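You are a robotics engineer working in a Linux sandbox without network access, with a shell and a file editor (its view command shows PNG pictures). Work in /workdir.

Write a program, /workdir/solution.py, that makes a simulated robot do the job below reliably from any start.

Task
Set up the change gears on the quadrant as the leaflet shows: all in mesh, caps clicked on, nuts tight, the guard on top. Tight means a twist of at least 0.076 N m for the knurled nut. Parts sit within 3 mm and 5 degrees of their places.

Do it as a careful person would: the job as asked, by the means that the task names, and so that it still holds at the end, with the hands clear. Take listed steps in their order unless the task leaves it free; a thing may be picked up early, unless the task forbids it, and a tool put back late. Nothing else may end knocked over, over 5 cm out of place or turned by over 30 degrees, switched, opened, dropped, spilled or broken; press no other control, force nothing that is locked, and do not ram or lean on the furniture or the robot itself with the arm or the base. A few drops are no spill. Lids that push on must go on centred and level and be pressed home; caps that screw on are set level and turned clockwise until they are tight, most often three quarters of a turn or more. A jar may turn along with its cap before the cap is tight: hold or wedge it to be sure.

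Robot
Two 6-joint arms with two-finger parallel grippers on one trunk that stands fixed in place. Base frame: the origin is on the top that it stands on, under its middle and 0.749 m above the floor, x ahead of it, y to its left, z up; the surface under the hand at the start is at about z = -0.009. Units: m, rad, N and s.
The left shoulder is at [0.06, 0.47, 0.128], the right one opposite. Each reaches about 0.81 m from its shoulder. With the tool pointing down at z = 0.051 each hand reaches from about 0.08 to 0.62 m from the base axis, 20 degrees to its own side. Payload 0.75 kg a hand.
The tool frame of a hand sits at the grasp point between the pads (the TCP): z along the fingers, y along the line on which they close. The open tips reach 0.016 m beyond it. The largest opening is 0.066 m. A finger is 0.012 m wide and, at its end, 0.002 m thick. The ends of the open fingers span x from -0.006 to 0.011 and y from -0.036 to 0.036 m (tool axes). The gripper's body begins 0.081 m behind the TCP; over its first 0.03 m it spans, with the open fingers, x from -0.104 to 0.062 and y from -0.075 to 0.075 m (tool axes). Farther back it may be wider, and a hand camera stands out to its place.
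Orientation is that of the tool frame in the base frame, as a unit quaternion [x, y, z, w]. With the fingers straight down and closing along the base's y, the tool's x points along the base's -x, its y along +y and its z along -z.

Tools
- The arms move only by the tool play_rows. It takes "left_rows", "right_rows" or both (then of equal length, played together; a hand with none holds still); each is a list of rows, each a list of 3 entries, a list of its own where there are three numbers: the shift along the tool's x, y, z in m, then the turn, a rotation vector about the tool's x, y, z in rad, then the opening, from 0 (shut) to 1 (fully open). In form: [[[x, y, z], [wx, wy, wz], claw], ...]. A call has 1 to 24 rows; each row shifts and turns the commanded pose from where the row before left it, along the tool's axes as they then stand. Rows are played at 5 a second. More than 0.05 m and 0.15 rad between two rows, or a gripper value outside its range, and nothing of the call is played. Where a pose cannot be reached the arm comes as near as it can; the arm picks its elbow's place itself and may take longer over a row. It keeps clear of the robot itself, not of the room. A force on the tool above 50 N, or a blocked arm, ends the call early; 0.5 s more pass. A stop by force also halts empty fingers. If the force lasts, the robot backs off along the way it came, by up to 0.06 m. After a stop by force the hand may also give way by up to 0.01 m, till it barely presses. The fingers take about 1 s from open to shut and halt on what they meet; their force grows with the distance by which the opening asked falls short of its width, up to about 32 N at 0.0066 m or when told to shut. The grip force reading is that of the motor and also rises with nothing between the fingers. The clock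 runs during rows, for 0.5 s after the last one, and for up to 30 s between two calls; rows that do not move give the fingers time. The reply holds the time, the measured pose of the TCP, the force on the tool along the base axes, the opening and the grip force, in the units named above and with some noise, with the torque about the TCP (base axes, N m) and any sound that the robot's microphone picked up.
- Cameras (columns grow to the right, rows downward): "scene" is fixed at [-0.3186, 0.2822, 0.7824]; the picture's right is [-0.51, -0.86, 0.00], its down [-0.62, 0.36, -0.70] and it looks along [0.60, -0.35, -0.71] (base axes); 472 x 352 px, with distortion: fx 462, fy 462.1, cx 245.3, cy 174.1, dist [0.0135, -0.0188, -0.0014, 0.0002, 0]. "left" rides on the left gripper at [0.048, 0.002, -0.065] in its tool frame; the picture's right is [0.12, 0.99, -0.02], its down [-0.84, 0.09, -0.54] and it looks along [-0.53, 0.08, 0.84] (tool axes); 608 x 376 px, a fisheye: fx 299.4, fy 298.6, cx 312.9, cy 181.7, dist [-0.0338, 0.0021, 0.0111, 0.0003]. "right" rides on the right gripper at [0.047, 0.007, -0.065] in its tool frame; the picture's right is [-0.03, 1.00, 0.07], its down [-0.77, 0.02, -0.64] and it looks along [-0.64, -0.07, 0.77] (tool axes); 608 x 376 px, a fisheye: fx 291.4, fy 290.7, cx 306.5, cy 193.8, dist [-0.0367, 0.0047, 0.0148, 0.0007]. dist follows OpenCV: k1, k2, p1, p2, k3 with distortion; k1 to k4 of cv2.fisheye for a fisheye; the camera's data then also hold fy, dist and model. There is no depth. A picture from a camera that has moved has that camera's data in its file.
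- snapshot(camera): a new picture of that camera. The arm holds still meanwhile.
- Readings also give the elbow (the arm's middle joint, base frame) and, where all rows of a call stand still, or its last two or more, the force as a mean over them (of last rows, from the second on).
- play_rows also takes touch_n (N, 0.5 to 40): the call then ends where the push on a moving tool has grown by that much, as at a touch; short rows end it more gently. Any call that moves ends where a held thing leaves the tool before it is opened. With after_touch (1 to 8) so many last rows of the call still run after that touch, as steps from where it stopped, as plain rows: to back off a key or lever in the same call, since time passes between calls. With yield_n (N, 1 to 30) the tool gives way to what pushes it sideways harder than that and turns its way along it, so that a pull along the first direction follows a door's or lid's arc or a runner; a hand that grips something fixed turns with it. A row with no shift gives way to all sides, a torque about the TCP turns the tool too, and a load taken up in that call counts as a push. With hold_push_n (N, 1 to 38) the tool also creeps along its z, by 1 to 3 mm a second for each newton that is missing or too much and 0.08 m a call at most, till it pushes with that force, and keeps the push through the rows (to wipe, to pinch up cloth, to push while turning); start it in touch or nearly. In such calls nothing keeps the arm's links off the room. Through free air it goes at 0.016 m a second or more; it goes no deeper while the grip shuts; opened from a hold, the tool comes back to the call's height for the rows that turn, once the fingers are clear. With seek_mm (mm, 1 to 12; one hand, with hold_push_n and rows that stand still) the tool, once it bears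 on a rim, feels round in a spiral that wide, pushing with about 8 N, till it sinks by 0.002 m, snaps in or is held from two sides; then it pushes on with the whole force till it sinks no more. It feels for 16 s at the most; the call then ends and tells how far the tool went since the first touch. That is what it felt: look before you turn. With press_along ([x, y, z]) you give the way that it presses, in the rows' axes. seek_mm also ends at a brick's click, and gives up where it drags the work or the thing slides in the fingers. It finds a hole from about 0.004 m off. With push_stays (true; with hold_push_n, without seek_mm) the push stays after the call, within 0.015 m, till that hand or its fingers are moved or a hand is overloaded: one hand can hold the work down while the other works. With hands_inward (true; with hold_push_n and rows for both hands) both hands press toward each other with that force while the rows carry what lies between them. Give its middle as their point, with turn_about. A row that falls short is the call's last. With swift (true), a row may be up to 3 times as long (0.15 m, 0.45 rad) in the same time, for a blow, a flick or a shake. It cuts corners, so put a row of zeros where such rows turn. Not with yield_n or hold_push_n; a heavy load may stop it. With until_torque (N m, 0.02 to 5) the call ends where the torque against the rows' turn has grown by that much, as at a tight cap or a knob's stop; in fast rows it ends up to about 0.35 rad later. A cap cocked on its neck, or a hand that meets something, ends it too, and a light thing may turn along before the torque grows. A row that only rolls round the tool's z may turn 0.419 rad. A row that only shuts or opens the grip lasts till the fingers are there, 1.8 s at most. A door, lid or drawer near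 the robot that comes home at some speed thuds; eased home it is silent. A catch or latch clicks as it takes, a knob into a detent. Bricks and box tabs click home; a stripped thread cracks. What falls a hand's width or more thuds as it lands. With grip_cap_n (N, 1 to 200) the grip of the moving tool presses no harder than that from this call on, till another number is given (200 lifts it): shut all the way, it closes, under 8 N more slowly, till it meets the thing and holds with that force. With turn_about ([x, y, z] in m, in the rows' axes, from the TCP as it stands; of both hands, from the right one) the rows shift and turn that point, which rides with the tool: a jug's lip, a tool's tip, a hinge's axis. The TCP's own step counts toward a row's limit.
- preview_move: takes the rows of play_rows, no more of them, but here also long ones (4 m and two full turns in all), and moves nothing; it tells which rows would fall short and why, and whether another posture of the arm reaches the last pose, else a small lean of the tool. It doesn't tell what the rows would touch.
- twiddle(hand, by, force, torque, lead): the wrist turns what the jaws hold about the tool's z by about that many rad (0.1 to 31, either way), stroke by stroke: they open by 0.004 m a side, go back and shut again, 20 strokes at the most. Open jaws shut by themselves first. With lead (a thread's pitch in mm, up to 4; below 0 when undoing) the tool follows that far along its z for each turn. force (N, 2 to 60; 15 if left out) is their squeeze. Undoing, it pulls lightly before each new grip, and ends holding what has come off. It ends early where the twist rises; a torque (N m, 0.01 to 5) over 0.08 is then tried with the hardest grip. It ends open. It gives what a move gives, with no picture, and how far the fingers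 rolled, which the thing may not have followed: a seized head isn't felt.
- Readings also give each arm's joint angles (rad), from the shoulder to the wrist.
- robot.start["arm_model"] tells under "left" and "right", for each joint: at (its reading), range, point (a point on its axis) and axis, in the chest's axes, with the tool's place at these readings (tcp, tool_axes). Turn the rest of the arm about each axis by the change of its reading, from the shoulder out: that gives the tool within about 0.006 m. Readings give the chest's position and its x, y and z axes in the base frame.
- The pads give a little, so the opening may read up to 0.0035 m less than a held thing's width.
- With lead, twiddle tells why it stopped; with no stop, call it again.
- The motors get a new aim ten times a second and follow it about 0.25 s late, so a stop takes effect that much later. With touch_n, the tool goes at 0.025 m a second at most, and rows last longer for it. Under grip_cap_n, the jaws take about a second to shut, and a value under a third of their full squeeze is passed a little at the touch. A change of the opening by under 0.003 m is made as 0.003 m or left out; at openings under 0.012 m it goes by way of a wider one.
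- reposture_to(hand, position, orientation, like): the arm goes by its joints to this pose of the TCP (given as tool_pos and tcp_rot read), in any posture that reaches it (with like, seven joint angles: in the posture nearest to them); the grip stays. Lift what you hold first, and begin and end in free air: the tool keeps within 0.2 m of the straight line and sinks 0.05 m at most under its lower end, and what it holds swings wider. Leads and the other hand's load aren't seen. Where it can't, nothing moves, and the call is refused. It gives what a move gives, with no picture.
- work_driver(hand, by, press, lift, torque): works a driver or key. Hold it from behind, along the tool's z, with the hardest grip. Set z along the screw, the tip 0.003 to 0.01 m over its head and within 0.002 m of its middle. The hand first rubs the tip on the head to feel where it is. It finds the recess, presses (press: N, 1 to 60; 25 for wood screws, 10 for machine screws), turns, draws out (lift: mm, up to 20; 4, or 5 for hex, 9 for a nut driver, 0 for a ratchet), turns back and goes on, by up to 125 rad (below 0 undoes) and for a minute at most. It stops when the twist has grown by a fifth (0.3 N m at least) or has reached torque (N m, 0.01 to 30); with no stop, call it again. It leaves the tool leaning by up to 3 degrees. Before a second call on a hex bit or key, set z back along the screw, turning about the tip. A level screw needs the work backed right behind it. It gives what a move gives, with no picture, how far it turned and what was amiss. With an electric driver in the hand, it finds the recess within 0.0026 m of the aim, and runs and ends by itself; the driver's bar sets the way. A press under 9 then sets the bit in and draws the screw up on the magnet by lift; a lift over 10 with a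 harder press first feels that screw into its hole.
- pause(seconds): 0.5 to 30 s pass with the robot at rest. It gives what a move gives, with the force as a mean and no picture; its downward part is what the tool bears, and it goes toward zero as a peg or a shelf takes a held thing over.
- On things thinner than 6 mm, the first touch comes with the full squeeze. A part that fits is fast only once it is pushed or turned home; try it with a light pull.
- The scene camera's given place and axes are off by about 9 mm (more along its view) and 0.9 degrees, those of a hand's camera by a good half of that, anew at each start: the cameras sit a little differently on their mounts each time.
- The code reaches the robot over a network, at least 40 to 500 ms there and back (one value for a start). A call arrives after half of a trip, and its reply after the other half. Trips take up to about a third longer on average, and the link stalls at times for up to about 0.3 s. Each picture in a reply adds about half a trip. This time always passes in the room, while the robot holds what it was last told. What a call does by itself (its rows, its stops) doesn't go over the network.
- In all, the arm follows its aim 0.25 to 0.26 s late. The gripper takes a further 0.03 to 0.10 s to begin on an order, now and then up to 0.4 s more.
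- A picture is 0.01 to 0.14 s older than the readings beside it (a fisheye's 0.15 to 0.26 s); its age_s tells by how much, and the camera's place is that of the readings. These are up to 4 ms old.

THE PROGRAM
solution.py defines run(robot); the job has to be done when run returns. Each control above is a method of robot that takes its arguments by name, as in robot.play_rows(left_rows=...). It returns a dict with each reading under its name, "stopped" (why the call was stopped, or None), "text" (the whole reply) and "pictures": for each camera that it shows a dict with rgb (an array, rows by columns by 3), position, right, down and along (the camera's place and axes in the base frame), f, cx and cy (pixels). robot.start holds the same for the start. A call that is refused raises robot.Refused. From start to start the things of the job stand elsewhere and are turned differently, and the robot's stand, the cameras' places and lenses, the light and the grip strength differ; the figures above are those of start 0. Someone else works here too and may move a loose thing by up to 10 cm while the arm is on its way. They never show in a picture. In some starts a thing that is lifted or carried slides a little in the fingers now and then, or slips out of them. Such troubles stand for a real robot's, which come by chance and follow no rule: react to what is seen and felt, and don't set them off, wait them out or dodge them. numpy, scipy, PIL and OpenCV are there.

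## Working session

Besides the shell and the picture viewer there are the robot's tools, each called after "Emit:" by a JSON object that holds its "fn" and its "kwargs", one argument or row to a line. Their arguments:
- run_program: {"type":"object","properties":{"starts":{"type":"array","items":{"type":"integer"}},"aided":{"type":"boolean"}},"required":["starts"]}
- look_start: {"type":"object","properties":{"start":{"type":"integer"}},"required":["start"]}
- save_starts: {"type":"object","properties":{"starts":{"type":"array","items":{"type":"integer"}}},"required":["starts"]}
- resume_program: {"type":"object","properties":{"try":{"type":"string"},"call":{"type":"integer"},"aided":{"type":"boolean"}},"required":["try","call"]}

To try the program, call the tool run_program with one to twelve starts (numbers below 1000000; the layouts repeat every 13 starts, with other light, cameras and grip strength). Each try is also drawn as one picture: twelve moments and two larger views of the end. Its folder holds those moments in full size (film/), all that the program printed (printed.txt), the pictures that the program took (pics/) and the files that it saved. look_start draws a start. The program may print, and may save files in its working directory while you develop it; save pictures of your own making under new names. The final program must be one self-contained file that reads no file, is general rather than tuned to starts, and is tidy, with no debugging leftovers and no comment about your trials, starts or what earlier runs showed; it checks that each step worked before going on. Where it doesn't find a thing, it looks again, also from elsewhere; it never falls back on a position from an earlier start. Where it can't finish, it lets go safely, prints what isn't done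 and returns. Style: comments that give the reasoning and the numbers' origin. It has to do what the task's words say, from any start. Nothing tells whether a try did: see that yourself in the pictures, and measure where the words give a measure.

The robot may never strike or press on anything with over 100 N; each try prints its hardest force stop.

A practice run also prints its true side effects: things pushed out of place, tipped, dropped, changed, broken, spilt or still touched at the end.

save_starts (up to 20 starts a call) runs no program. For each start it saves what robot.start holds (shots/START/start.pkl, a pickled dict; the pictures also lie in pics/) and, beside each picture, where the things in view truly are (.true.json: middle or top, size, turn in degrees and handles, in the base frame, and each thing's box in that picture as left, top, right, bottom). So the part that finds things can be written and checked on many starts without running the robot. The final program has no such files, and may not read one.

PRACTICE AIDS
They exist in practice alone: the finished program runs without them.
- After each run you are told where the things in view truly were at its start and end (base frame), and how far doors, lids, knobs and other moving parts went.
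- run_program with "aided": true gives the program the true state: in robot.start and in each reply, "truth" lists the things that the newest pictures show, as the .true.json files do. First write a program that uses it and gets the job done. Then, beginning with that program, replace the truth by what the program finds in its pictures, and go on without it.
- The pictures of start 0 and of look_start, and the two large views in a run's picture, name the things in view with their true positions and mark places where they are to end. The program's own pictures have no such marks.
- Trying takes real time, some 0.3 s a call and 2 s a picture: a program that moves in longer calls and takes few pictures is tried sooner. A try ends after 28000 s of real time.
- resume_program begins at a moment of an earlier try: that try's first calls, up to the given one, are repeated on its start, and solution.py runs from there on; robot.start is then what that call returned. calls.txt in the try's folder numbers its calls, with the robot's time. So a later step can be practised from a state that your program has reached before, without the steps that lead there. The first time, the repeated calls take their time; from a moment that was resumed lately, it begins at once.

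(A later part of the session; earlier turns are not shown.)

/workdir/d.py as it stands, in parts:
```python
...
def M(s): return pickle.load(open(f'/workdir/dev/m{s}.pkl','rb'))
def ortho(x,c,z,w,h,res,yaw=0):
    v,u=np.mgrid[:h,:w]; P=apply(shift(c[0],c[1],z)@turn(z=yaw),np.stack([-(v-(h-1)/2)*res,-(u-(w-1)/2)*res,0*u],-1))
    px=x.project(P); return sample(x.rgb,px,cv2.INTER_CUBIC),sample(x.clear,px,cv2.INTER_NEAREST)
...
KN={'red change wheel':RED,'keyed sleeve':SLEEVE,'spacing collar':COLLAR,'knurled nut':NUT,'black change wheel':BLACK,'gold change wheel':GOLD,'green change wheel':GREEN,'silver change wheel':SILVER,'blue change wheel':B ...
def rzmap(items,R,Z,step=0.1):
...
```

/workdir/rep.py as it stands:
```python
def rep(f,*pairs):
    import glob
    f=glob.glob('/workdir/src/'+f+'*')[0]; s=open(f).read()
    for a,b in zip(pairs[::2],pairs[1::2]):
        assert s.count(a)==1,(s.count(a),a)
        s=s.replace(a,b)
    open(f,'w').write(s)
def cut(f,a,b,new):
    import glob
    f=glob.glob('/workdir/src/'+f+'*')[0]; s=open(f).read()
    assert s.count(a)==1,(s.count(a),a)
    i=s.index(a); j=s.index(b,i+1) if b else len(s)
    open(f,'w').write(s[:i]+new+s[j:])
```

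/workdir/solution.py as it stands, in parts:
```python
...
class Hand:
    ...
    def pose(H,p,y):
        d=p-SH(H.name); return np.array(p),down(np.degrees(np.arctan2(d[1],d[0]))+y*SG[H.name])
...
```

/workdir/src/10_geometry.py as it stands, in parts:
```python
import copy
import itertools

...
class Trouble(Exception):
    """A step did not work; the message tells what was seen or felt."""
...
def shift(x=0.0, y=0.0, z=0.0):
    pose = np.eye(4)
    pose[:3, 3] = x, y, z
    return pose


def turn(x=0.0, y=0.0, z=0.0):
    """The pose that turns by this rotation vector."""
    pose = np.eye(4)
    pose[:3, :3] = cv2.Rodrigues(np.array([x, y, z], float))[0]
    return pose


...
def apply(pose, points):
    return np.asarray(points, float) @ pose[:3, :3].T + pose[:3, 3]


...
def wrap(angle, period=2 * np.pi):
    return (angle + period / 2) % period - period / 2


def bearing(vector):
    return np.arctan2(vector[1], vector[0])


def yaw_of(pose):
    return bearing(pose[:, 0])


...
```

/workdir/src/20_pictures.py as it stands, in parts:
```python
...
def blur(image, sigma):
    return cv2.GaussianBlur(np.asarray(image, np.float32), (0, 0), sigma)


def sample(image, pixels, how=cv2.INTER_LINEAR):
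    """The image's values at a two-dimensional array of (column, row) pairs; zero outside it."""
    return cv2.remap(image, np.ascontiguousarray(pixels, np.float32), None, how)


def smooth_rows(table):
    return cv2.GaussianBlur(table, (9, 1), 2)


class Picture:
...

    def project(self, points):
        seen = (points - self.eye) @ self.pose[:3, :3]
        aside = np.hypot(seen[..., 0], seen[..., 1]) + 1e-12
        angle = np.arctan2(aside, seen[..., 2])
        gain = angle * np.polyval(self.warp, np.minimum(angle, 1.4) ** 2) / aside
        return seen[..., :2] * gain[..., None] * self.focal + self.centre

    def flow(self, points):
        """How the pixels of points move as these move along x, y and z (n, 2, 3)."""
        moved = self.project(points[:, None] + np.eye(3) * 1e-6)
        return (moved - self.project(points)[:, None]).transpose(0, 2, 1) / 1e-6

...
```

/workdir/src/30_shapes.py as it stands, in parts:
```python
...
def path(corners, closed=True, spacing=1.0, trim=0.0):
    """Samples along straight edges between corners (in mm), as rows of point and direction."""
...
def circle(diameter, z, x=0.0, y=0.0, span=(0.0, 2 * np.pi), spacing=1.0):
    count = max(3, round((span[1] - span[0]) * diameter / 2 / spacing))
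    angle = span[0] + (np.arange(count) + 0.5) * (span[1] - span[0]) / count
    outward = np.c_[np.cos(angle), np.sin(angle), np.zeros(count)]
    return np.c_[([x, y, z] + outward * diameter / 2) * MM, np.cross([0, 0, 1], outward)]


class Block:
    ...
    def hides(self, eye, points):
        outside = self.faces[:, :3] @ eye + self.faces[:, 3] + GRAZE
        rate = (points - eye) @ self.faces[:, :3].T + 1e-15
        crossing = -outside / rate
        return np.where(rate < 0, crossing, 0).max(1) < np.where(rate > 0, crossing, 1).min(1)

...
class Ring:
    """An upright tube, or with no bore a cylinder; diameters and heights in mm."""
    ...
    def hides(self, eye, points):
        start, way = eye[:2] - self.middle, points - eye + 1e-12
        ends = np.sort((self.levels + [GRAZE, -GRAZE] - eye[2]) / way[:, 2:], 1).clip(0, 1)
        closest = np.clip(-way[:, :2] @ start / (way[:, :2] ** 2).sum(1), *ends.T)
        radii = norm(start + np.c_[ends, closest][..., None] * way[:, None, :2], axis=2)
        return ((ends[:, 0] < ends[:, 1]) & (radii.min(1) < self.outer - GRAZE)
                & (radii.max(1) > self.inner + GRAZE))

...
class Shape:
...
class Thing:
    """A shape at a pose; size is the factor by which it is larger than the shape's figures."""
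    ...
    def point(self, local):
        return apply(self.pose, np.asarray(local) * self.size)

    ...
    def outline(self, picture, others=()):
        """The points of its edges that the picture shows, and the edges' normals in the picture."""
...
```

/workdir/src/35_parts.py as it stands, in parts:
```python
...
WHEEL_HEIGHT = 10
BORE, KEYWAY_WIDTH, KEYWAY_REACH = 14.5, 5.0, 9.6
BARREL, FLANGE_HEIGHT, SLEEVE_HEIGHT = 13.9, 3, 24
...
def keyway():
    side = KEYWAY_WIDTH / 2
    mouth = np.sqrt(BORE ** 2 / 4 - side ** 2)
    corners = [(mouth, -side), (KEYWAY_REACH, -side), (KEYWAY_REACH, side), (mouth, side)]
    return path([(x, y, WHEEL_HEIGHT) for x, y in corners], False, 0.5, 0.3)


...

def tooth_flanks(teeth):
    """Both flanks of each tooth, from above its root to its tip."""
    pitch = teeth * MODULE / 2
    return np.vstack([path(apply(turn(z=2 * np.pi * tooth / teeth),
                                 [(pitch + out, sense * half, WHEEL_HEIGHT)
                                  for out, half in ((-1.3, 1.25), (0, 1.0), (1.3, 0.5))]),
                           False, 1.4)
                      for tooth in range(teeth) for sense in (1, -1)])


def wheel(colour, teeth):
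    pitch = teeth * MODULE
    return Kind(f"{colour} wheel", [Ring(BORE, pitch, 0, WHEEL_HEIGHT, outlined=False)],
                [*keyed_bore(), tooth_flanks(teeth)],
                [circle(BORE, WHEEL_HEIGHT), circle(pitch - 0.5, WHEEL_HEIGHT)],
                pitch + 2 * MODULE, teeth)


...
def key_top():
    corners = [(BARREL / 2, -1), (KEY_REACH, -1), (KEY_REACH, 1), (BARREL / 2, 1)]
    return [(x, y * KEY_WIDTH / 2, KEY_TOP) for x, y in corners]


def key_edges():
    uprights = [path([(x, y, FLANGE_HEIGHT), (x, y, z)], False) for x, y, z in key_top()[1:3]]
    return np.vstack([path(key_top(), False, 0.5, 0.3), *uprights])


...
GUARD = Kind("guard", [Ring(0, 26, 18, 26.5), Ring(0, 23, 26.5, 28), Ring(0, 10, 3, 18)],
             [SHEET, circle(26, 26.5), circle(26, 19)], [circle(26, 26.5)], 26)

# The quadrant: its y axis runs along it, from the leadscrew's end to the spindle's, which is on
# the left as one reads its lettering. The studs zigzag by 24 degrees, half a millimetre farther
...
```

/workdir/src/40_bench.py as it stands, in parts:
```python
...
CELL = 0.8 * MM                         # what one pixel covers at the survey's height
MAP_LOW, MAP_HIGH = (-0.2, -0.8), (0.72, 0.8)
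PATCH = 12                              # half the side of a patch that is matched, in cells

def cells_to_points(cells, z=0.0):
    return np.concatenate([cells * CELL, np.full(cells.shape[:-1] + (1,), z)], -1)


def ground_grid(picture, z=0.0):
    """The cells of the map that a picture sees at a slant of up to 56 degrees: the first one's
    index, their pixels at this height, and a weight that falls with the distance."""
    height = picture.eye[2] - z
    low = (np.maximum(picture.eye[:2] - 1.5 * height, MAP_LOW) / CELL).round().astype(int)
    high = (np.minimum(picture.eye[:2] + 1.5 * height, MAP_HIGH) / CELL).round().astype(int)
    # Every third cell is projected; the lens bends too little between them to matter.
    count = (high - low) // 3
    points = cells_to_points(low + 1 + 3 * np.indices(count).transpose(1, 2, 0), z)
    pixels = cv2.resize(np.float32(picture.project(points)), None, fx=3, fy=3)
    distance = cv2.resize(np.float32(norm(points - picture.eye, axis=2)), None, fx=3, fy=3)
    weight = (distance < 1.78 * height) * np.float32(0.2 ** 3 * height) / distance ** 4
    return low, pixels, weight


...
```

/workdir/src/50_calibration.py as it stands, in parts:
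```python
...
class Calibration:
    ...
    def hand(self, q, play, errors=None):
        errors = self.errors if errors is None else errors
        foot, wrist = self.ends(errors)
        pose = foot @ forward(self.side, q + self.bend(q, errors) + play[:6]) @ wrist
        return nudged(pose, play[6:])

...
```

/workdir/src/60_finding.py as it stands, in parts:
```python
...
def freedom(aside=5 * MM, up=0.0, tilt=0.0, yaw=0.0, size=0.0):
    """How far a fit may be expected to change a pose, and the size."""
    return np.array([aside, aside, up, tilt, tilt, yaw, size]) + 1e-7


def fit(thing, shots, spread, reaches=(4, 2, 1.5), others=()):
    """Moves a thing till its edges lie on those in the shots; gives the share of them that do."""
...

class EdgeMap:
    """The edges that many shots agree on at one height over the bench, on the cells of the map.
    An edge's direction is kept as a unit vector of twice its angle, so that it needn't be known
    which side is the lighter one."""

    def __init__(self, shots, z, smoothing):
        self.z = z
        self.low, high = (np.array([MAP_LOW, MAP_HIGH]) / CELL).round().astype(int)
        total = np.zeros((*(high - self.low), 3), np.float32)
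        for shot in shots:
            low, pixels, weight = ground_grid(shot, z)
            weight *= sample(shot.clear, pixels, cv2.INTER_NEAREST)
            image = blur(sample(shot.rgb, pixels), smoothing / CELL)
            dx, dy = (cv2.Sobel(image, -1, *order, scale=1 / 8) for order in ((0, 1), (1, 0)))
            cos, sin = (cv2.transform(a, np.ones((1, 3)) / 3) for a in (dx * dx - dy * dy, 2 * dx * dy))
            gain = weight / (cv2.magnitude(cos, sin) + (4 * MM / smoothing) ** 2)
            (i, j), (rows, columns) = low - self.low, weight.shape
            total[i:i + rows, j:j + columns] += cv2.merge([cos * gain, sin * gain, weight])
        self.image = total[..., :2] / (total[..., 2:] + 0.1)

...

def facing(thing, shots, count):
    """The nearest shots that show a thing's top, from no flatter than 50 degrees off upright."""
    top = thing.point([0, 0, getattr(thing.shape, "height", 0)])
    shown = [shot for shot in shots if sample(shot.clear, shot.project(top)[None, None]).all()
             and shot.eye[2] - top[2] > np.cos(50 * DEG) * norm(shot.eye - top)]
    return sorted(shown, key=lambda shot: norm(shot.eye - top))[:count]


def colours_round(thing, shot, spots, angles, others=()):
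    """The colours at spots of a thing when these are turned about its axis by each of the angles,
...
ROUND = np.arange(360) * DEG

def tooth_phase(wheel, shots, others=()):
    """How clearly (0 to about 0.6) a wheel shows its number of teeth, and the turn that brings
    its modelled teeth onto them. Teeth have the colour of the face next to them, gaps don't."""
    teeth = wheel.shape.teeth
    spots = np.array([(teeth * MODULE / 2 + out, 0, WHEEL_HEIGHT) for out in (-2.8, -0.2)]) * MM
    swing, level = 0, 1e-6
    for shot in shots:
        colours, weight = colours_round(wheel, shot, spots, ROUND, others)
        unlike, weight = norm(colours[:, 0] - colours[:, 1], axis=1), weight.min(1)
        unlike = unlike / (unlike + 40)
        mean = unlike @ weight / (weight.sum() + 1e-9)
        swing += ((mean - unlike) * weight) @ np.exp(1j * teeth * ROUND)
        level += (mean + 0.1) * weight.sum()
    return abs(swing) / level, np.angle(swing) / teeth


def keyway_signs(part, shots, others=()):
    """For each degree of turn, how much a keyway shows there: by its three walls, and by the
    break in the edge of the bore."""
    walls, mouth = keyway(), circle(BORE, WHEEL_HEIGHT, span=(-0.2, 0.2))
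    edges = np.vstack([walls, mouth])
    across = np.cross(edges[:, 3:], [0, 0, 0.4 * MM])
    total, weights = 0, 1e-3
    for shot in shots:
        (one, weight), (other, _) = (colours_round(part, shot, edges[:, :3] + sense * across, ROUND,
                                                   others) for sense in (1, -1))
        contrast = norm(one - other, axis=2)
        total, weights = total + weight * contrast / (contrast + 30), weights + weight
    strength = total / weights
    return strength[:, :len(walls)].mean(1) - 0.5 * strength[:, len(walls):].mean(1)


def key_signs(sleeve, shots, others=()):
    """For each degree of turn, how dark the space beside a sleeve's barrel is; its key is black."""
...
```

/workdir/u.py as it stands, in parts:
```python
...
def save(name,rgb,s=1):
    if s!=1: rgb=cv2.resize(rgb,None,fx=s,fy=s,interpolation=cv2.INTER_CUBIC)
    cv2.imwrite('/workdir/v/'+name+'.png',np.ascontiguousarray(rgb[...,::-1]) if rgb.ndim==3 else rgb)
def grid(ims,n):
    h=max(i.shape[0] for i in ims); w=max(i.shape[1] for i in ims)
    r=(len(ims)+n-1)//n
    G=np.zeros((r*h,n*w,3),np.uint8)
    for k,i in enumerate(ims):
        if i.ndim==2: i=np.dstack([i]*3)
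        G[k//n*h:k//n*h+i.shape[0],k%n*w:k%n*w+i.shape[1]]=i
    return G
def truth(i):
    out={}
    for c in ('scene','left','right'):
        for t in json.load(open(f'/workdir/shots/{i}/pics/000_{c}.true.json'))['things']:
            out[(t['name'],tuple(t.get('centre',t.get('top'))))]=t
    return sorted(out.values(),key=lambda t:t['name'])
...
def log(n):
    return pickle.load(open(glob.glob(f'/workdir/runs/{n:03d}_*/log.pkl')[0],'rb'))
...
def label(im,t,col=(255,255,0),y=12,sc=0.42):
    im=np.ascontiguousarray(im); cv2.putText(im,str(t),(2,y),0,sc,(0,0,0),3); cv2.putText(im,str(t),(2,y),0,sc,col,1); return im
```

View /workdir/v/a.png

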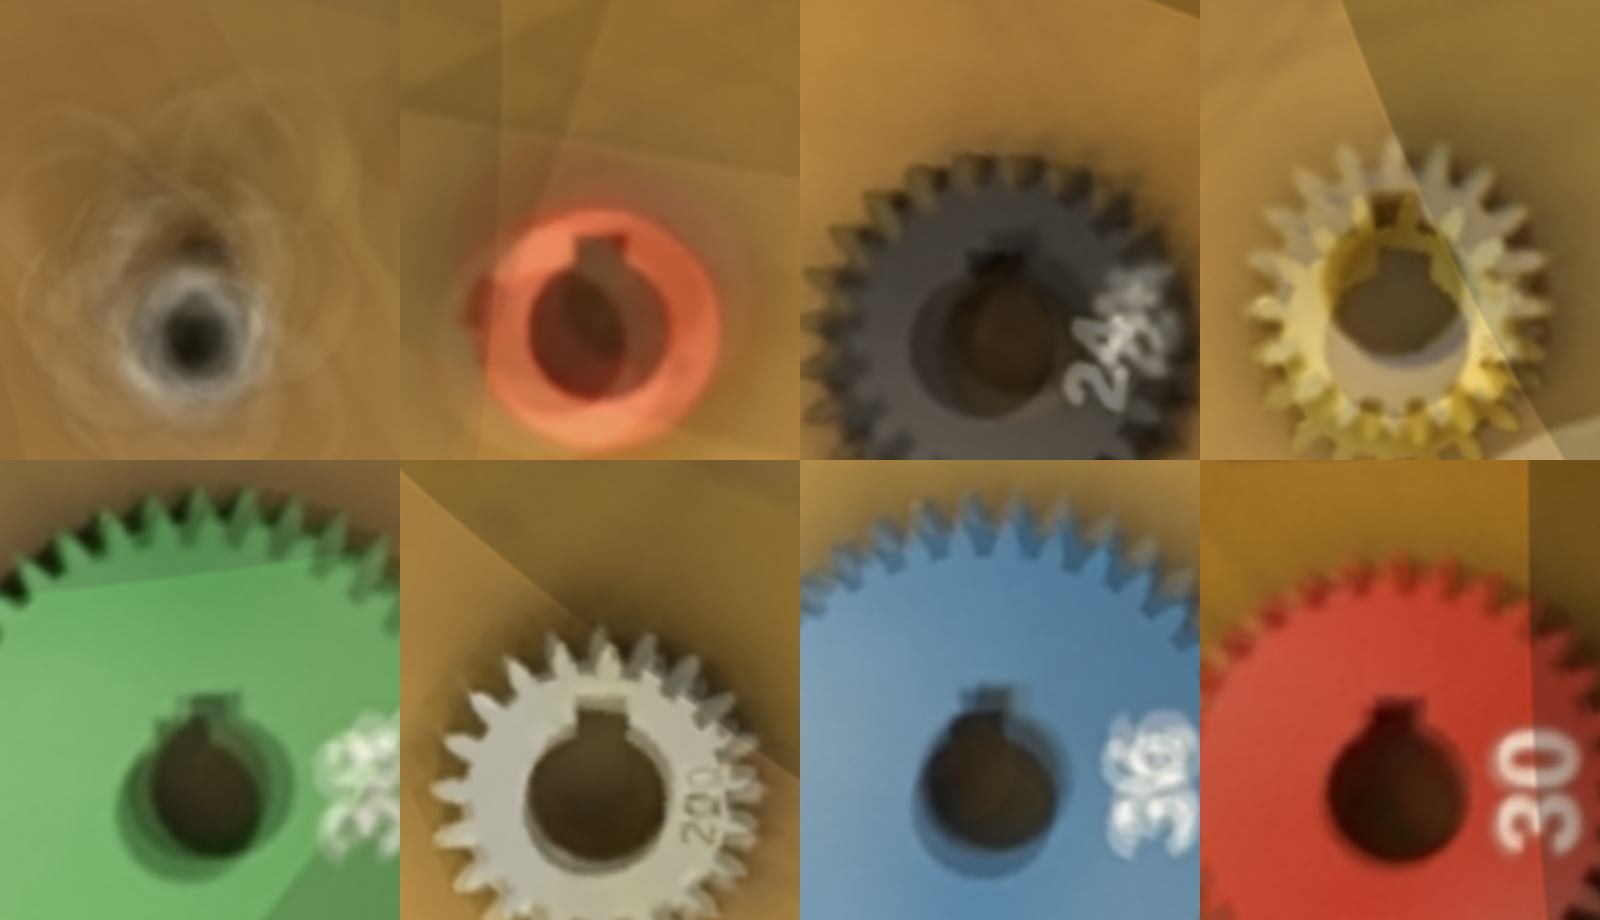

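```bash
cd /workdir && python - <<'E'
from rep import *
rep('20','''def smooth_rows(table):''','''def doubled(vectors):
    """Unit vectors of twice the angle: the same for an edge whichever of its sides is lighter."""
    angle = 2 * bearing(vectors.T)
    return np.c_[np.cos(angle), np.sin(angle)]


def edge_field(rgb, sigma, faint):
    """The doubled normal of the edge at each pixel, shortened to half at a faint contrast."""
    image = blur(rgb, sigma)
    dx, dy = (cv2.Sobel(image, -1, *order, scale=1 / 8) for order in ((1, 0), (0, 1)))
    cos, sin = (cv2.transform(a, np.ones((1, 3)) / 3) for a in (dx * dx - dy * dy, 2 * dx * dy))
    length = cv2.magnitude(cos, sin) + faint ** 2
    return cv2.merge([cos / length, sin / length])


def smooth_rows(table):''',
'''    def project(self, points):''','''    @functools.cached_property
    def edges(self):
        return edge_field(self.rgb, 0.8, 5)

    def project(self, points):''')
rep('10','import itertools','import functools\nimport itertools')
rep('40','''def ground_grid(picture, z=0.0):
    """The cells of the map that''','''def ground_grid(picture, z=0.0, area=MAP_AREA):
    """The cells of an area that''','MAP_LOW, MAP_HIGH = (-0.2, -0.8), (0.72, 0.8)','MAP_AREA = np.array([(-0.2, -0.8), (0.72, 0.8)])',
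'''    low = (np.maximum(picture.eye[:2] - 1.5 * height, MAP_LOW) / CELL).round().astype(int)
    high = (np.minimum(picture.eye[:2] + 1.5 * height, MAP_HIGH) / CELL).round().astype(int)
''','''    low, high = to_cells(np.clip(picture.eye[:2] + [[-1.5 * height], [1.5 * height]], *area))
''','low, high = (np.array([MAP_LOW, MAP_HIGH]) / CELL).round().astype(int)','low, high = to_cells(MAP_AREA)',
'def cells_to_points','''def to_cells(places):
    return np.round(places / CELL).astype(int)


def cells_to_points''')
rep('35','14.5, 5.0, 9.6','14.5, 4.8, 9.4')
cut('35','def tooth_flanks','def wheel','''def toothing(teeth):
    """The outline of a wheel's teeth; one of them is in line with the keyway."""
    pitch = teeth * MODULE / 2
    flank = [(-1.9, 1.4), (0, 1.0), (1.5, 0.35)]    # beyond the pitch circle, half the thickness
    tooth = [(pitch + out, sense * half, WHEEL_HEIGHT) for sense in (-1, 1)
             for out, half in flank[::-sense]]
    return path(np.vstack([apply(turn(z=2 * np.pi * k / teeth), tooth) for k in range(teeth)]),
                spacing=1.4)


''')
rep('35','tooth_flanks(teeth)','toothing(teeth)')
cut('60','class EdgeMap','def facing','''def shifts(reach, axes=np.eye(3)[:2], step=0.5 * MM):
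    """A grid of shifts along some axes."""
    row = np.arange(-reach, reach + step / 2, step)
    return np.array(list(itertools.product(row, repeat=len(axes)))) @ axes


def seek(thing, shots, steps, turns=(0.0,), others=()):
    """Moves a thing by that of the steps, and turns it about its axis by that of the turns, with
    which its edges show best."""
    start, scores = thing.pose, np.zeros((len(turns), len(steps)))
    for row, angle in zip(scores, turns):
        thing.pose, count = start @ turn(z=angle), 10
        for shot in shots:
            points, normals = thing.outline(shot, [shot.hand, *others])
            if len(points):
                pixels = shot.project(points)[:, None] + steps @ shot.flow(points).transpose(0, 2, 1)
                row += np.einsum("nkd,nd->k", sample(shot.edges, pixels), doubled(normals))
                count += len(points)
        row /= count
    best_turn, best_step = np.unravel_index(scores.argmax(), scores.shape)
    thing.pose = shift(*steps[best_step]) @ start @ turn(z=turns[best_turn])
    return scores.max()


def tooth_turns(kind):
    """Turns that cover one pitch of a wheel's teeth."""
    return np.arange(-3, 3) / 6 * 2 * np.pi / kind.teeth if kind.teeth else [0.0]


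class EdgeMap:
    """The edges that many shots agree on at one height over the bench, on the cells of the map."""

    def __init__(self, shots, z, smoothing, area=MAP_AREA):
        self.low, high = to_cells(area)
        total = np.zeros((*(high - self.low), 2), np.float32)
        weights = np.full(total.shape[:2], 0.1, np.float32)
        for shot in shots:
            if abs(shot.eye[:2] - np.clip(shot.eye[:2], *area)).max() > 1.3 * (shot.eye[2] - z):
                continue
            low, pixels, weight = ground_grid(shot, z, area)
            weight *= sample(shot.clear, pixels, cv2.INTER_NEAREST)
            edges = edge_field(sample(shot.rgb, pixels), smoothing / CELL, 3)
            (i, j), (rows, columns) = low - self.low, weight.shape
            total[i:i + rows, j:j + columns] += edges * weight[..., None]
            weights[i:i + rows, j:j + columns] += weight
        self.image = total / weights[..., None]

    def scan(self, edges, size, yaw=0.0, coarse=1):
        """How well edges fit at each place (every coarse-th cell), up to 1."""
        image = cv2.resize(self.image, None, fx=1 / coarse, fy=1 / coarse,
                           interpolation=cv2.INTER_AREA)
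        cells = to_cells(apply(turn(z=yaw), edges[:, :3])[:, :2] * size / coarse)
        normals = apply(turn(z=yaw + np.pi / 2), edges[:, 3:])[:, 1::-1]
        half = abs(cells).max()
        stencil = np.zeros((2 * half + 1, 2 * half + 1, 2), np.float32)
        np.add.at(stencil, tuple(cells.T + half), doubled(normals) / len(edges))
        return blur(sum(cv2.filter2D(image[..., k], -1, stencil[..., k],
                                     borderType=cv2.BORDER_CONSTANT) for k in (0, 1)), 0.6)

    def peaks(self, scores, count, coarse=1):
        """The places of the best scores, 16 mm apart at least, each with its score."""
        for _ in range(count):
            _, best, _, spot = cv2.minMaxLoc(scores)
            cv2.circle(scores, spot, 20 // coarse, 0, -1)
            yield best, (self.low + (np.array(spot[::-1]) + 0.5) * coarse - 0.5) * CELL


''')
cut('60','def tooth_phase','def keyway_signs','')
open('src/60_finding.py','a').write('''

def turn_to_key(part, shots, others=(), doubt=np.inf):
    """Turns a part's model till its key or keyway is where the shots show it; doubt is how far
    off it may be. Gives by how much that direction stands out from all others."""
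    signs = (key_signs if part.shape is SLEEVE else keyway_signs)(part, shots, others)
    signs -= 0.1 * np.minimum(1, (wrap(ROUND) / doubt) ** 2)
    best = signs.argmax()
    pitch = 2 * np.pi / (part.shape.teeth or 360)
    part.pose = part.pose @ turn(z=round(ROUND[best] / pitch) * pitch)
    return signs[best] - np.roll(signs, -best)[30:-30].max()


def find_quadrant(shots):
    edges = EdgeMap(shots, RIM[0, 2], 1.3 * MM)
    (_, place), yaw, size = max(
        ((next(edges.peaks(edges.scan(RIM, size, yaw, 4), 1, 4)), yaw, size)
         for yaw in np.arange(-60, 61, 3) * DEG for size in (0.95, 1.0, 1.05)),
        key=lambda found: found[0][0])
    quadrant = Thing(QUADRANT, shift(*place) @ turn(z=yaw), size)
    near = sorted(shots, key=lambda shot: norm(shot.eye[:2] - place))[:16]
    if fit(quadrant, near, freedom(yaw=0.1, size=0.03), (10, 6, 3, 2, 1.5)) < 0.5:
        raise Trouble("the quadrant isn't to be seen")
    return quadrant


def apart(one, other):
    """The distance between two things' axes."""
    return norm(one.pose[:2, 3] - other.pose[:2, 3])


def find_parts(shots, size, area=MAP_AREA, level=0.0, tries=4):
    """The parts that stand upright at a level within an area, the clearest first. Each kind's top
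    face proposes places, its whole shape is fitted there, and the best fit takes the place."""
    edge_maps, found = {}, []
    for kind, count in STOCK.items():
        z = kind.face[0][0, 2]
        if z not in edge_maps:
            # At the wheels' height the teeth are blurred away.
            smoothing = 1.3 * MM if z == WHEEL_HEIGHT * MM else 0.7 * MM
            edge_maps[z] = EdgeMap(shots, level + z * size, smoothing, area)
        scores = np.min([edge_maps[z].scan(edges, size) for edges in kind.face], 0)
        for score, place in edge_maps[z].peaks(scores, count + tries):
            part = Thing(kind, shift(*place, level), size)
            near = facing(part, shots, 5)
            if score > 0.15 and near:
                part.sk=seek(part, near, shifts((3 if kind.teeth else 1) * MM), tooth_turns(kind))
                part.clarity = fit(part, near, freedom(yaw=0.1 * bool(kind.teeth)), (1.5, 1.5))
                part.sc=score
                found.append(part)
    parts = []
    for part in sorted(found, key=lambda part: -part.clarity):
        if all(apart(part, other) > 0.8 * (part.shape.radius + other.shape.radius) for other in parts):
            parts.append(part); part.rivals=[p for p in found if p is not part and apart(p,part)<0.8*(p.shape.radius+part.shape.radius)]
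    return parts
''')
rep('35','[SHEET, circle(26, 26.5), circle(26, 19)]','[circle(26, 26.3), circle(26, 19)]','# The quadrant: its','''STOCK = {SLEEVE: 4, BLACK: 1, RED: 1, GOLD: 1, GREEN: 1, SILVER: 1, BLUE: 1, COLLAR: 2, CAP: 2,
         NUT: 2, GUARD: 1}

# The quadrant: its''')
E
cat > /tmp/a.py <<'E'
exec(open('/workdir/d.py').read())
for s in (0,1,5,9):
    cal,S,G=M(s); V=[x for x in S if x.tag=='s']; t=time.time()
    Q=find_quadrant(V); print(s,Q.pose[:3,3]*1000,'%.4f'%Q.size,time.time()-t)
    T=[(KN[t['name']],np.array(t['centre'][:2])) for t in truth(s) if t['name'] in KN]
    F=find_parts(V,Q.size); print(time.time()-t)
    for p in F[:21]:
        kk,c=min(T,key=lambda t:norm(t[1]-p.pose[:2,3])); r=max(p.rivals,key=lambda p:p.clarity) if p.rivals else None; d=(p.pose[:2,3]-c)*1000
        print('%-7s %.2f %.2f %.2f'%(p.shape.name[:6],p.clarity,p.sk,p.sc),('OK' if kk is p.shape else 'WRONG '+kk.name,*d.round(1).tolist()) if norm(d)<12 else p.pose[:2,3],'' if r is None else '%s %.2f %.2f'%(r.shape.name[:6],r.clarity,r.sk))
E
python /tmp/a.py
```

```text
0 [276.95 -62.39   0.  ] 1.0002 2.4684534072875977
9.217315673828125
cap     0.87 0.89 0.91 [ 0.12 -0.12] collar 0.37 0.41
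green   0.80 0.26 0.68 ('OK', 2.9, -1.4) blue w 0.58 0.17
blue w  0.78 0.49 0.75 ('OK', 3.4, -2.6) green  0.45 0.26
sleeve  0.77 0.65 0.76 ('OK', 1.2, -2.7) 
cap     0.76 0.84 0.92 ('OK', 1.9, -1.9) collar 0.39 0.44
red wh  0.75 0.35 0.60 ('OK', 0.1, -1.5) blue w 0.30 0.12
silver  0.75 0.42 0.55 ('OK', 3.3, -1.3) gold w 0.55 0.27
nut     0.75 0.67 0.77 ('OK', 1.2, -2.3) guard 0.45 0.63
gold w  0.73 0.40 0.55 ('OK', 2.5, -1.6) collar 0.59 0.39
sleeve  0.73 0.69 0.78 ('OK', 0.3, -3.5) 
sleeve  0.73 0.71 0.69 ('OK', 1.1, -3.3) 
collar  0.72 0.69 0.84 ('OK', 1.8, -1.8) cap 0.51 0.70
collar  0.70 0.63 0.80 ('OK', 3.0, -2.6) cap 0.59 0.63
guard   0.66 0.73 0.82 ('OK', 2.1, -2.8) 
nut     0.65 0.68 0.76 ('OK', 0.8, -1.8) guard 0.36 0.60
black   0.64 0.28 0.44 ('OK', 2.5, -1.5) red wh 0.31 0.12
sleeve  0.60 0.47 0.41 ('OK', 1.1, -1.8) 
sleeve  0.42 0.18 0.40 [0.59 0.4 ] guard 0.28 0.25
sleeve  0.38 0.25 0.35 [ 0.62 -0.12] nut 0.37 0.39
nut     0.31 0.35 0.28 [0.23 0.05] sleeve 0.26 0.45
sleeve  0.31 0.41 0.42 [ 0.33 -0.17] nut 0.30 0.33
1 [243.93 -70.86   0.  ] 0.9648 2.457268714904785
9.482296466827393
cap     0.85 0.92 0.93 [ 0.13 -0.18] collar 0.22 0.48
cap     0.80 0.87 0.92 ('OK', -1.9, 0.4) collar 0.30 0.54
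sleeve  0.80 0.71 0.75 ('OK', 0.4, 1.9) 
sleeve  0.78 0.68 0.68 ('OK', 1.0, 1.9) 
sleeve  0.77 0.63 0.68 ('OK', 1.4, 2.3) 
green   0.76 0.38 0.76 ('OK', -2.8, 1.1) blue w 0.49 0.20
sleeve  0.76 0.63 0.67 ('OK', -0.0, 0.7) 
blue w  0.75 0.33 0.81 ('OK', -4.1, 0.5) green  0.47 0.18
guard   0.74 0.72 0.86 ('OK', -2.0, 2.3) 
gold w  0.73 0.38 0.59 ('OK', -4.5, 1.1) collar 0.57 0.38
collar  0.72 0.61 0.83 ('OK', 1.0, 1.8) cap 0.56 0.59
nut     0.71 0.61 0.83 ('OK', 2.0, 2.6) guard 0.38 0.45
collar  0.71 0.61 0.84 ('OK', 0.4, 3.1) cap 0.62 0.61
nut     0.70 0.61 0.72 ('OK', -0.0, -0.4) guard 0.39 0.38
black   0.68 0.31 0.71 ('OK', -3.1, 2.4) silver 0.37 0.16
red wh  0.67 0.33 0.74 ('OK', -3.6, -0.4) black  0.29 0.22
silver  0.63 0.21 0.53 ('OK', -0.7, -0.8) black  0.42 0.12
sleeve  0.49 0.30 0.35 [ 0.59 -0.09] 
sleeve  0.38 0.52 0.36 [0.25 0.04] nut 0.30 0.36
sleeve  0.38 0.39 0.34 [ 0.31 -0.17] nut 0.37 0.36
nut     0.36 0.45 0.30 [0.18 0.03] 
5 [267.45  49.99   0.  ] 1.0013 2.375882148742676
9.399001598358154
cap     0.79 0.87 0.90 [ 0.11 -0.1 ] collar 0.29 0.51
green   0.78 0.32 0.74 ('OK', 5.7, -1.1) blue w 0.53 0.19
blue w  0.76 0.27 0.78 ('OK', 6.5, -1.3) green  0.56 0.21
gold w  0.73 0.37 0.64 ('OK', 4.2, -0.8) collar 0.64 0.47
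collar  0.72 0.71 0.76 ('OK', 0.0, -1.1) gold w 0.51 0.30
black   0.72 0.29 0.66 ('OK', 3.2, -2.3) silver 0.45 0.17
sleeve  0.71 0.74 0.74 ('OK', 2.3, -2.5) 
guard   0.71 0.72 0.83 ('OK', 3.8, 1.2) 
silver  0.70 0.32 0.71 ('OK', 3.7, -1.7) gold w 0.53 0.23
cap     0.68 0.75 0.83 ('OK', -0.3, -1.6) collar 0.31 0.48
collar  0.66 0.67 0.66 ('OK', 2.0, 1.4) cap 0.55 0.66
nut     0.63 0.64 0.80 ('OK', 2.7, 0.2) guard 0.40 0.48
sleeve  0.62 0.68 0.68 ('OK', -0.4, 0.2) guard 0.22 0.16
sleeve  0.61 0.70 0.63 ('OK', -0.1, -2.8) 
sleeve  0.61 0.67 0.63 ('OK', 2.4, -2.3) 
sleeve  0.59 0.29 0.38 [0.62 0.05] 
nut     0.59 0.63 0.79 ('OK', -1.3, -0.2) guard 0.29 0.53
guard   0.46 0.25 0.34 [0.61 0.08] 
nut     0.32 0.38 0.31 [0.24 0.17] sleeve 0.31 0.49
nut     0.31 0.29 0.31 [0.31 0.16] sleeve 0.28 0.45
nut     0.28 0.41 0.36 [ 0.22 -0.06] sleeve 0.25 0.53
9 [259.89 -28.76   0.  ] 0.9860 2.4285268783569336
8.923558235168457
cap     0.82 0.85 0.91 ('OK', 4.2, -1.4) collar 0.35 0.43
cap     0.74 0.80 0.92 [0.19 0.02] collar 0.35 0.44
blue w  0.74 0.35 0.76 ('OK', 4.9, -1.9) green  0.46 0.20
green   0.73 0.25 0.75 ('OK', 4.9, -1.8) blue w 0.51 0.16
gold w  0.70 0.43 0.79 ('OK', 4.2, -1.4) collar 0.60 0.53
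collar  0.67 0.61 0.82 ('OK', 4.0, -1.8) cap 0.52 0.60
silver  0.65 0.34 0.63 ('OK', 4.1, -1.5) gold w 0.44 0.24
guard   0.64 0.62 0.79 ('OK', 3.9, -2.0) 
collar  0.62 0.58 0.81 ('OK', 4.2, -1.6) cap 0.51 0.59
sleeve  0.61 0.64 0.62 ('OK', 3.0, -1.8) 
sleeve  0.59 0.60 0.60 ('OK', 3.4, -1.4) 
red wh  0.58 0.17 0.75 ('OK', 3.6, -1.4) black  0.28 0.17
sleeve  0.57 0.60 0.70 ('OK', 2.8, -1.9) 
nut     0.56 0.56 0.70 ('OK', 3.5, -1.3) 
black   0.56 0.24 0.57 ('OK', 3.5, -2.4) silver 0.30 0.17
sleeve  0.53 0.61 0.59 ('OK', 3.7, -1.9) nut 0.30 0.46
nut     0.43 0.43 0.46 ('OK', 3.5, -1.9) guard 0.25 0.28
guard   0.42 0.47 0.38 [ 0.57 -0.13] 
sleeve  0.29 0.36 0.37 [ 0.62 -0.1 ] 
nut     0.29 0.38 0.30 [ 0.21 -0.13] black  0.20 0.10
nut     0.27 0.31 0.31 [ 0.28 -0.14] sleeve 0.23 0.44
```

```bash
cd /workdir && cat > /tmp/a.py <<'E'
exec(open('/workdir/d.py').read())
A={}; I={}; D={}
for s in (0,1,5,9):
    cal,S,G=M(s); S=[x for x in S if x.tag!='g']; V=[x for x in S if x.tag=='s']; Q=find_quadrant(V); size=Q.size; F=find_parts(V,size); D[s]=[]
    for i,x in enumerate(S):
        if x.tag=='close':
            t=x.e['part']; k=KN[t['name']]
            if (s==0 and k is RED): continue
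            ty=[v for kk,v in t.items() if 'yaw' in kk or 'turn' in kk]; ty=ty[0] if ty else 0
            T=min(F,key=lambda p:norm(p.pose[:2,3]-t['centre'][:2])); W=facing(T,S,6); p0=T.pose; o=[]
            if T.shape is not k: continue
            if k not in (NUT,CAP,GUARD):
              for U in (facing(T,V,6),[x],[S[i-1],x],W):
                fit(T,U,freedom(yaw=.05*bool(k.teeth)),(2,1.5)); m=turn_to_key(T,U); a=fit(T,U,freedom(yaw=.05*(k is not SLEEVE)),(1.5,1.5)); o.append('| %6.1f %.2f %.2f'%(wrap(yaw_of(T.pose)/DEG-ty,360),m,a))
              if k in(SLEEVE,BLACK) or abs(wrap(yaw_of(T.pose)/DEG-ty,360))>1.5: print(s,'%-6s'%k.name[:6],*o)
              if k is SLEEVE: T.pose=shift(*T.pose[:3,3])@turn(z=ty*DEG)
              if s!=5:
                for w in W[:2]: A.setdefault(k.name,[]).append(ortho(w,T.pose[:2,3],(.0098 if k is not SLEEVE else .021)*size,400,660,.0001*size,yaw_of(T.pose))[0][:460])
            else: fit(T,W,freedom(),(2,1.5))
            if not k.teeth or k is GOLD: I.setdefault(k.name,[]).extend((T,w) for w in W[:3])
            D[s].append((i,k.name,T.pose,size))
pickle.dump(D,open('dev/parts7.pkl','wb'))
ims=[]
for k,v in I.items():
    im,pk=rzmap(v,15,(-1,30)); print(k,len(v),np.array(pk).tolist()); ims.append(label(im,k))
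save('a',np.vstack([grid([np.uint8(np.mean(v,0)) for v in A.values()],4),cv2.resize(np.hstack(ims),(1600,275))]))
E
python /tmp/a.py
```

```text
0 sleeve |   -6.0 0.40 0.78 |   -0.0 0.41 0.63 |   -0.0 0.47 0.73 |   -1.0 0.49 0.77
0 sleeve | -176.0 0.12 0.74 |   -0.0 0.09 0.61 |   -0.0 0.07 0.69 |   -0.0 0.14 0.74
0 sleeve |    4.0 0.34 0.78 |   24.0 0.36 0.66 |   24.0 0.36 0.71 |    6.0 0.25 0.72
0 sleeve |    0.0 0.06 0.64 |    0.0 0.31 0.62 |    0.0 0.35 0.72 |    0.0 0.19 0.72
0 black  |  -75.3 0.04 0.68 |  -75.3 0.00 0.70 |  -75.3 0.04 0.71 |  -75.3 0.01 0.73
1 sleeve |   -2.0 0.34 0.81 |   31.0 0.13 0.64 |   33.0 0.09 0.67 |    4.0 0.24 0.76
1 sleeve |    4.0 0.30 0.80 |  152.0 0.20 0.72 |  154.0 0.19 0.79 |   10.0 0.31 0.79
1 sleeve |   -5.0 0.44 0.77 |  -16.0 0.09 0.62 |  -16.0 0.09 0.73 |   -2.0 0.35 0.76
1 sleeve |    3.0 0.32 0.80 |   -5.0 0.22 0.65 |   -0.0 0.18 0.72 |   10.0 0.47 0.73
1 collar |    1.7 0.62 0.84 |    2.9 0.67 0.72 |    3.2 0.68 0.75 |    2.0 0.76 0.78
1 collar |    0.9 0.65 0.84 |   -1.4 0.81 0.69 |   -1.9 0.83 0.76 |    1.8 0.82 0.81
1 black  |    0.8 0.15 0.77 |    0.9 0.31 0.66 |    0.8 0.24 0.66 |    0.8 0.28 0.76
5 sleeve |   -7.0 0.24 0.56 |  -35.0 0.06 0.48 |  -29.0 0.13 0.62 |  -24.0 0.18 0.64
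5 sleeve | -178.0 0.11 0.64 |   12.0 0.03 0.54 |    6.0 0.07 0.55 |    5.0 0.04 0.62
5 sleeve |    2.0 0.19 0.60 |   -2.0 0.03 0.44 |   -2.0 0.06 0.44 |   -4.0 0.08 0.50
5 black  |   -1.0 0.26 0.74 |   -1.2 0.53 0.73 |   -1.1 0.51 0.76 |   -1.1 0.46 0.79
5 sleeve |  166.0 0.16 0.74 |  147.0 0.23 0.64 |  147.0 0.29 0.72 |  141.0 0.03 0.73
9 black  |   -0.2 0.19 0.63 |   -0.1 0.38 0.64 |   -0.1 0.31 0.64 |   -0.2 0.24 0.65
9 sleeve |    6.0 0.07 0.57 | -159.0 0.06 0.46 | -165.0 0.05 0.56 |   -1.0 0.08 0.57
9 sleeve |  -33.0 0.06 0.56 |  -14.0 0.14 0.47 |  -16.0 0.18 0.53 |  -11.0 0.28 0.60
9 sleeve |    7.0 0.14 0.58 |    0.0 0.03 0.52 |    7.0 0.02 0.51 |  126.0 0.10 0.58
9 sleeve |    1.0 0.26 0.56 |    3.0 0.47 0.63 |    5.0 0.42 0.73 |    5.0 0.37 0.63
9 collar |    1.5 0.56 0.79 |    1.6 0.84 0.68 |    1.5 0.82 0.75 |    1.7 0.77 0.80
sleeve 48 [[8.4, 23.4, 0.69], [12.8, 24.2, 0.56], [13.2, 23.4, 0.55], [10.6, 25.9, 0.54], [20.6, 3.0, 0.48]]
collar 24 [[14.4, 9.6, 0.61], [23.6, 9.6, 0.53], [12.8, 3.7, 0.36], [23.6, 0.1, 0.34], [20.2, 3.2, 0.34]]
nut 24 [[6.8, 20.0, 0.69], [24.8, 20.8, 0.54], [0.0, 26.6, 0.43], [3.8, 24.3, 0.41]]
gold wheel 12 [[14.4, 9.8, 0.66], [23.0, 9.9, 0.48], [29.0, 9.8, 0.39], [29.4, 0.9, 0.37], [23.8, -1.0, 0.36]]
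cap 12 [[19.2, 9.5, 0.63], [20.0, 2.3, 0.3]]
guard 9 [[26.0, 26.1, 0.53], [22.4, 28.8, 0.43], [26.4, 17.0, 0.27]]
```

View /workdir/v/a.png

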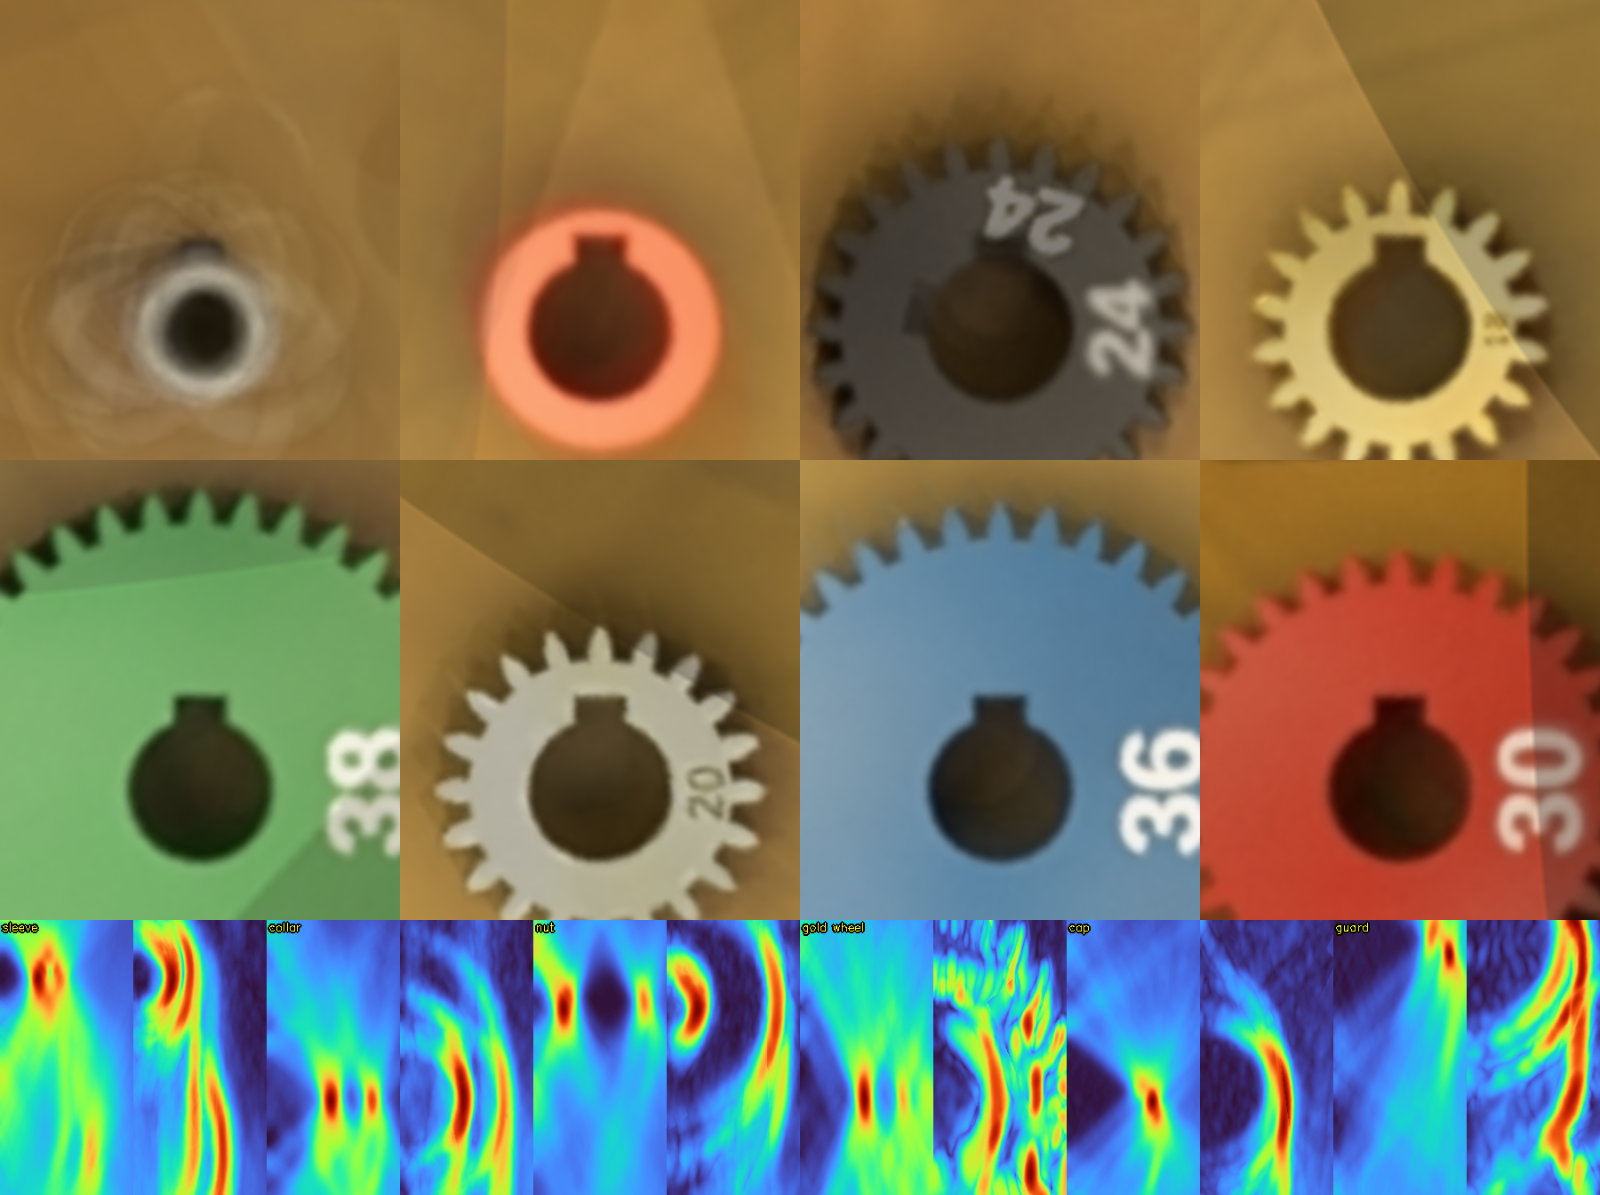

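```bash
cd /workdir && cat > /tmp/a.py <<'E'
exec(open('/workdir/d.py').read())
D=pickle.load(open('dev/parts7.pkl','rb')); X=[]
def contrast(sl,shots,edges,signed):
    barrel = Thing(Shape([Ring(0, BARREL+.3, 0, SLEEVE_HEIGHT)], SLEEVE.face), sl.pose, sl.size); tot=0;W=1e-3
    E=np.array([apply(turn(z=a),edges.reshape(-1,3)) for a in ROUND]).reshape(360,-1,6)
    for x in shots:
        P=sl.point(E[...,:3]); px=x.project(P); t=x.project(sl.point(E[...,:3]+1e-5*E[...,3:]))-px; n=t[...,::-1]*[-1,1]/norm(t,axis=2,keepdims=True)
        C=E[...,:3].copy(); C[...,0]=np.cos(ROUND)[:,None]*.0078; C[...,1]=np.sin(ROUND)[:,None]*.0078
        n*=np.sign(((px-x.project(sl.point(C)))*n).sum(2,keepdims=True))
        f=np.log(np.float32(x.rgb[...,0])+20); d=sample(f,px+n*1.2)-sample(f,px-n*1.2); d=np.tanh(d/.3)
        w=~(barrel.hides(x.eye,P.reshape(-1,3))|x.hand.hides(x.eye,P.reshape(-1,3))).reshape(360,-1)*(0.1 / norm(x.eye - sl.pose[:3, 3])) ** 2
        tot=tot+(w*(d if signed else abs(d))).sum(1); W=W+w.sum(1)
    return tot/(W+.2*W.max())
def top(sl,shots):
    barrel = Thing(Shape([Ring(0, BARREL+.3, 0, SLEEVE_HEIGHT)], SLEEVE.face), sl.pose, sl.size); tot=0;W=1e-3
    sp=np.array([(x,y,KEY_TOP) for x in (7.8,8.4) for y in (-1.4,0,1.4)])*MM
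    for x in shots:
        c,w=colours_round(sl,x,sp,ROUND,[barrel]); h=-np.diff(np.log(c.clip(0)+10),axis=2); wh=x.calibration.wood_hue; dep=h@wh/(wh@wh)
        ref=np.median(colours_round(sl,x,[[.018,0,0]],ROUND[::10])[0][...,0])
        v=np.clip(1-dep,0,.7)*np.clip(1-c[...,0]/ref,0,.5); tot=tot+(w*v).sum(1); W=W+w.sum(1)
    return tot/(W+.2*W.max())
for s in (0,1,5,9):
    cal,S,G=M(s); S=[x for x in S if x.tag!='g']; V=[x for x in S if x.tag=='s']
    for i,n,pose,size in D[s]:
        if n=='sleeve':
            T=Thing(SLEEVE,pose,size)
            X.append([[key_signs(T,U),contrast(T,U,key_edges(),1),contrast(T,U,path(key_top(),False,.5,.3),1),top(T,U)] for U in (facing(T,V,6),[S[i]],[S[i-1],S[i]],facing(T,S,6))])
X=np.array(X)
for w in ([1,0,0,0],[0,1,0,0],[0,0,1,0],[0,0,0,1],[.3,1,0,0],[0,1,0,3],[.3,1,0,3],[.3,0,0,3]):
    e=wrap(np.einsum('abcd,c->abd',X,w).argmax(2),360); print(w,(abs(e)>20).sum(0),(abs(e)>5).sum(0),np.median(abs(e),0))
E
python /tmp/a.py
```

```text
[1, 0, 0, 0] [4 6 6 3] [ 8 10 10  7] [5.5 7.5 9.  5. ]
[0, 1, 0, 0] [3 1 2 0] [4 7 6 4] [3.  4.5 4.5 3. ]
[0, 0, 1, 0] [6 4 6 4] [10  8 11  7] [ 7.5  5.  13.5  4.5]
[0, 0, 0, 1] [3 3 5 0] [9 5 6 1] [6. 4. 4. 3.]
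[0.3, 1, 0, 0] [3 1 1 0] [6 6 6 4] [2.5 3.5 3.  2. ]
[0, 1, 0, 3] [3 1 1 0] [6 3 3 4] [2.5 4.  3.  3. ]
[0.3, 1, 0, 3] [3 1 1 0] [6 2 3 4] [2.5 3.  3.  3. ]
[0.3, 0, 0, 3] [3 3 5 0] [7 5 7 1] [4.5 4.  4.5 3. ]
```

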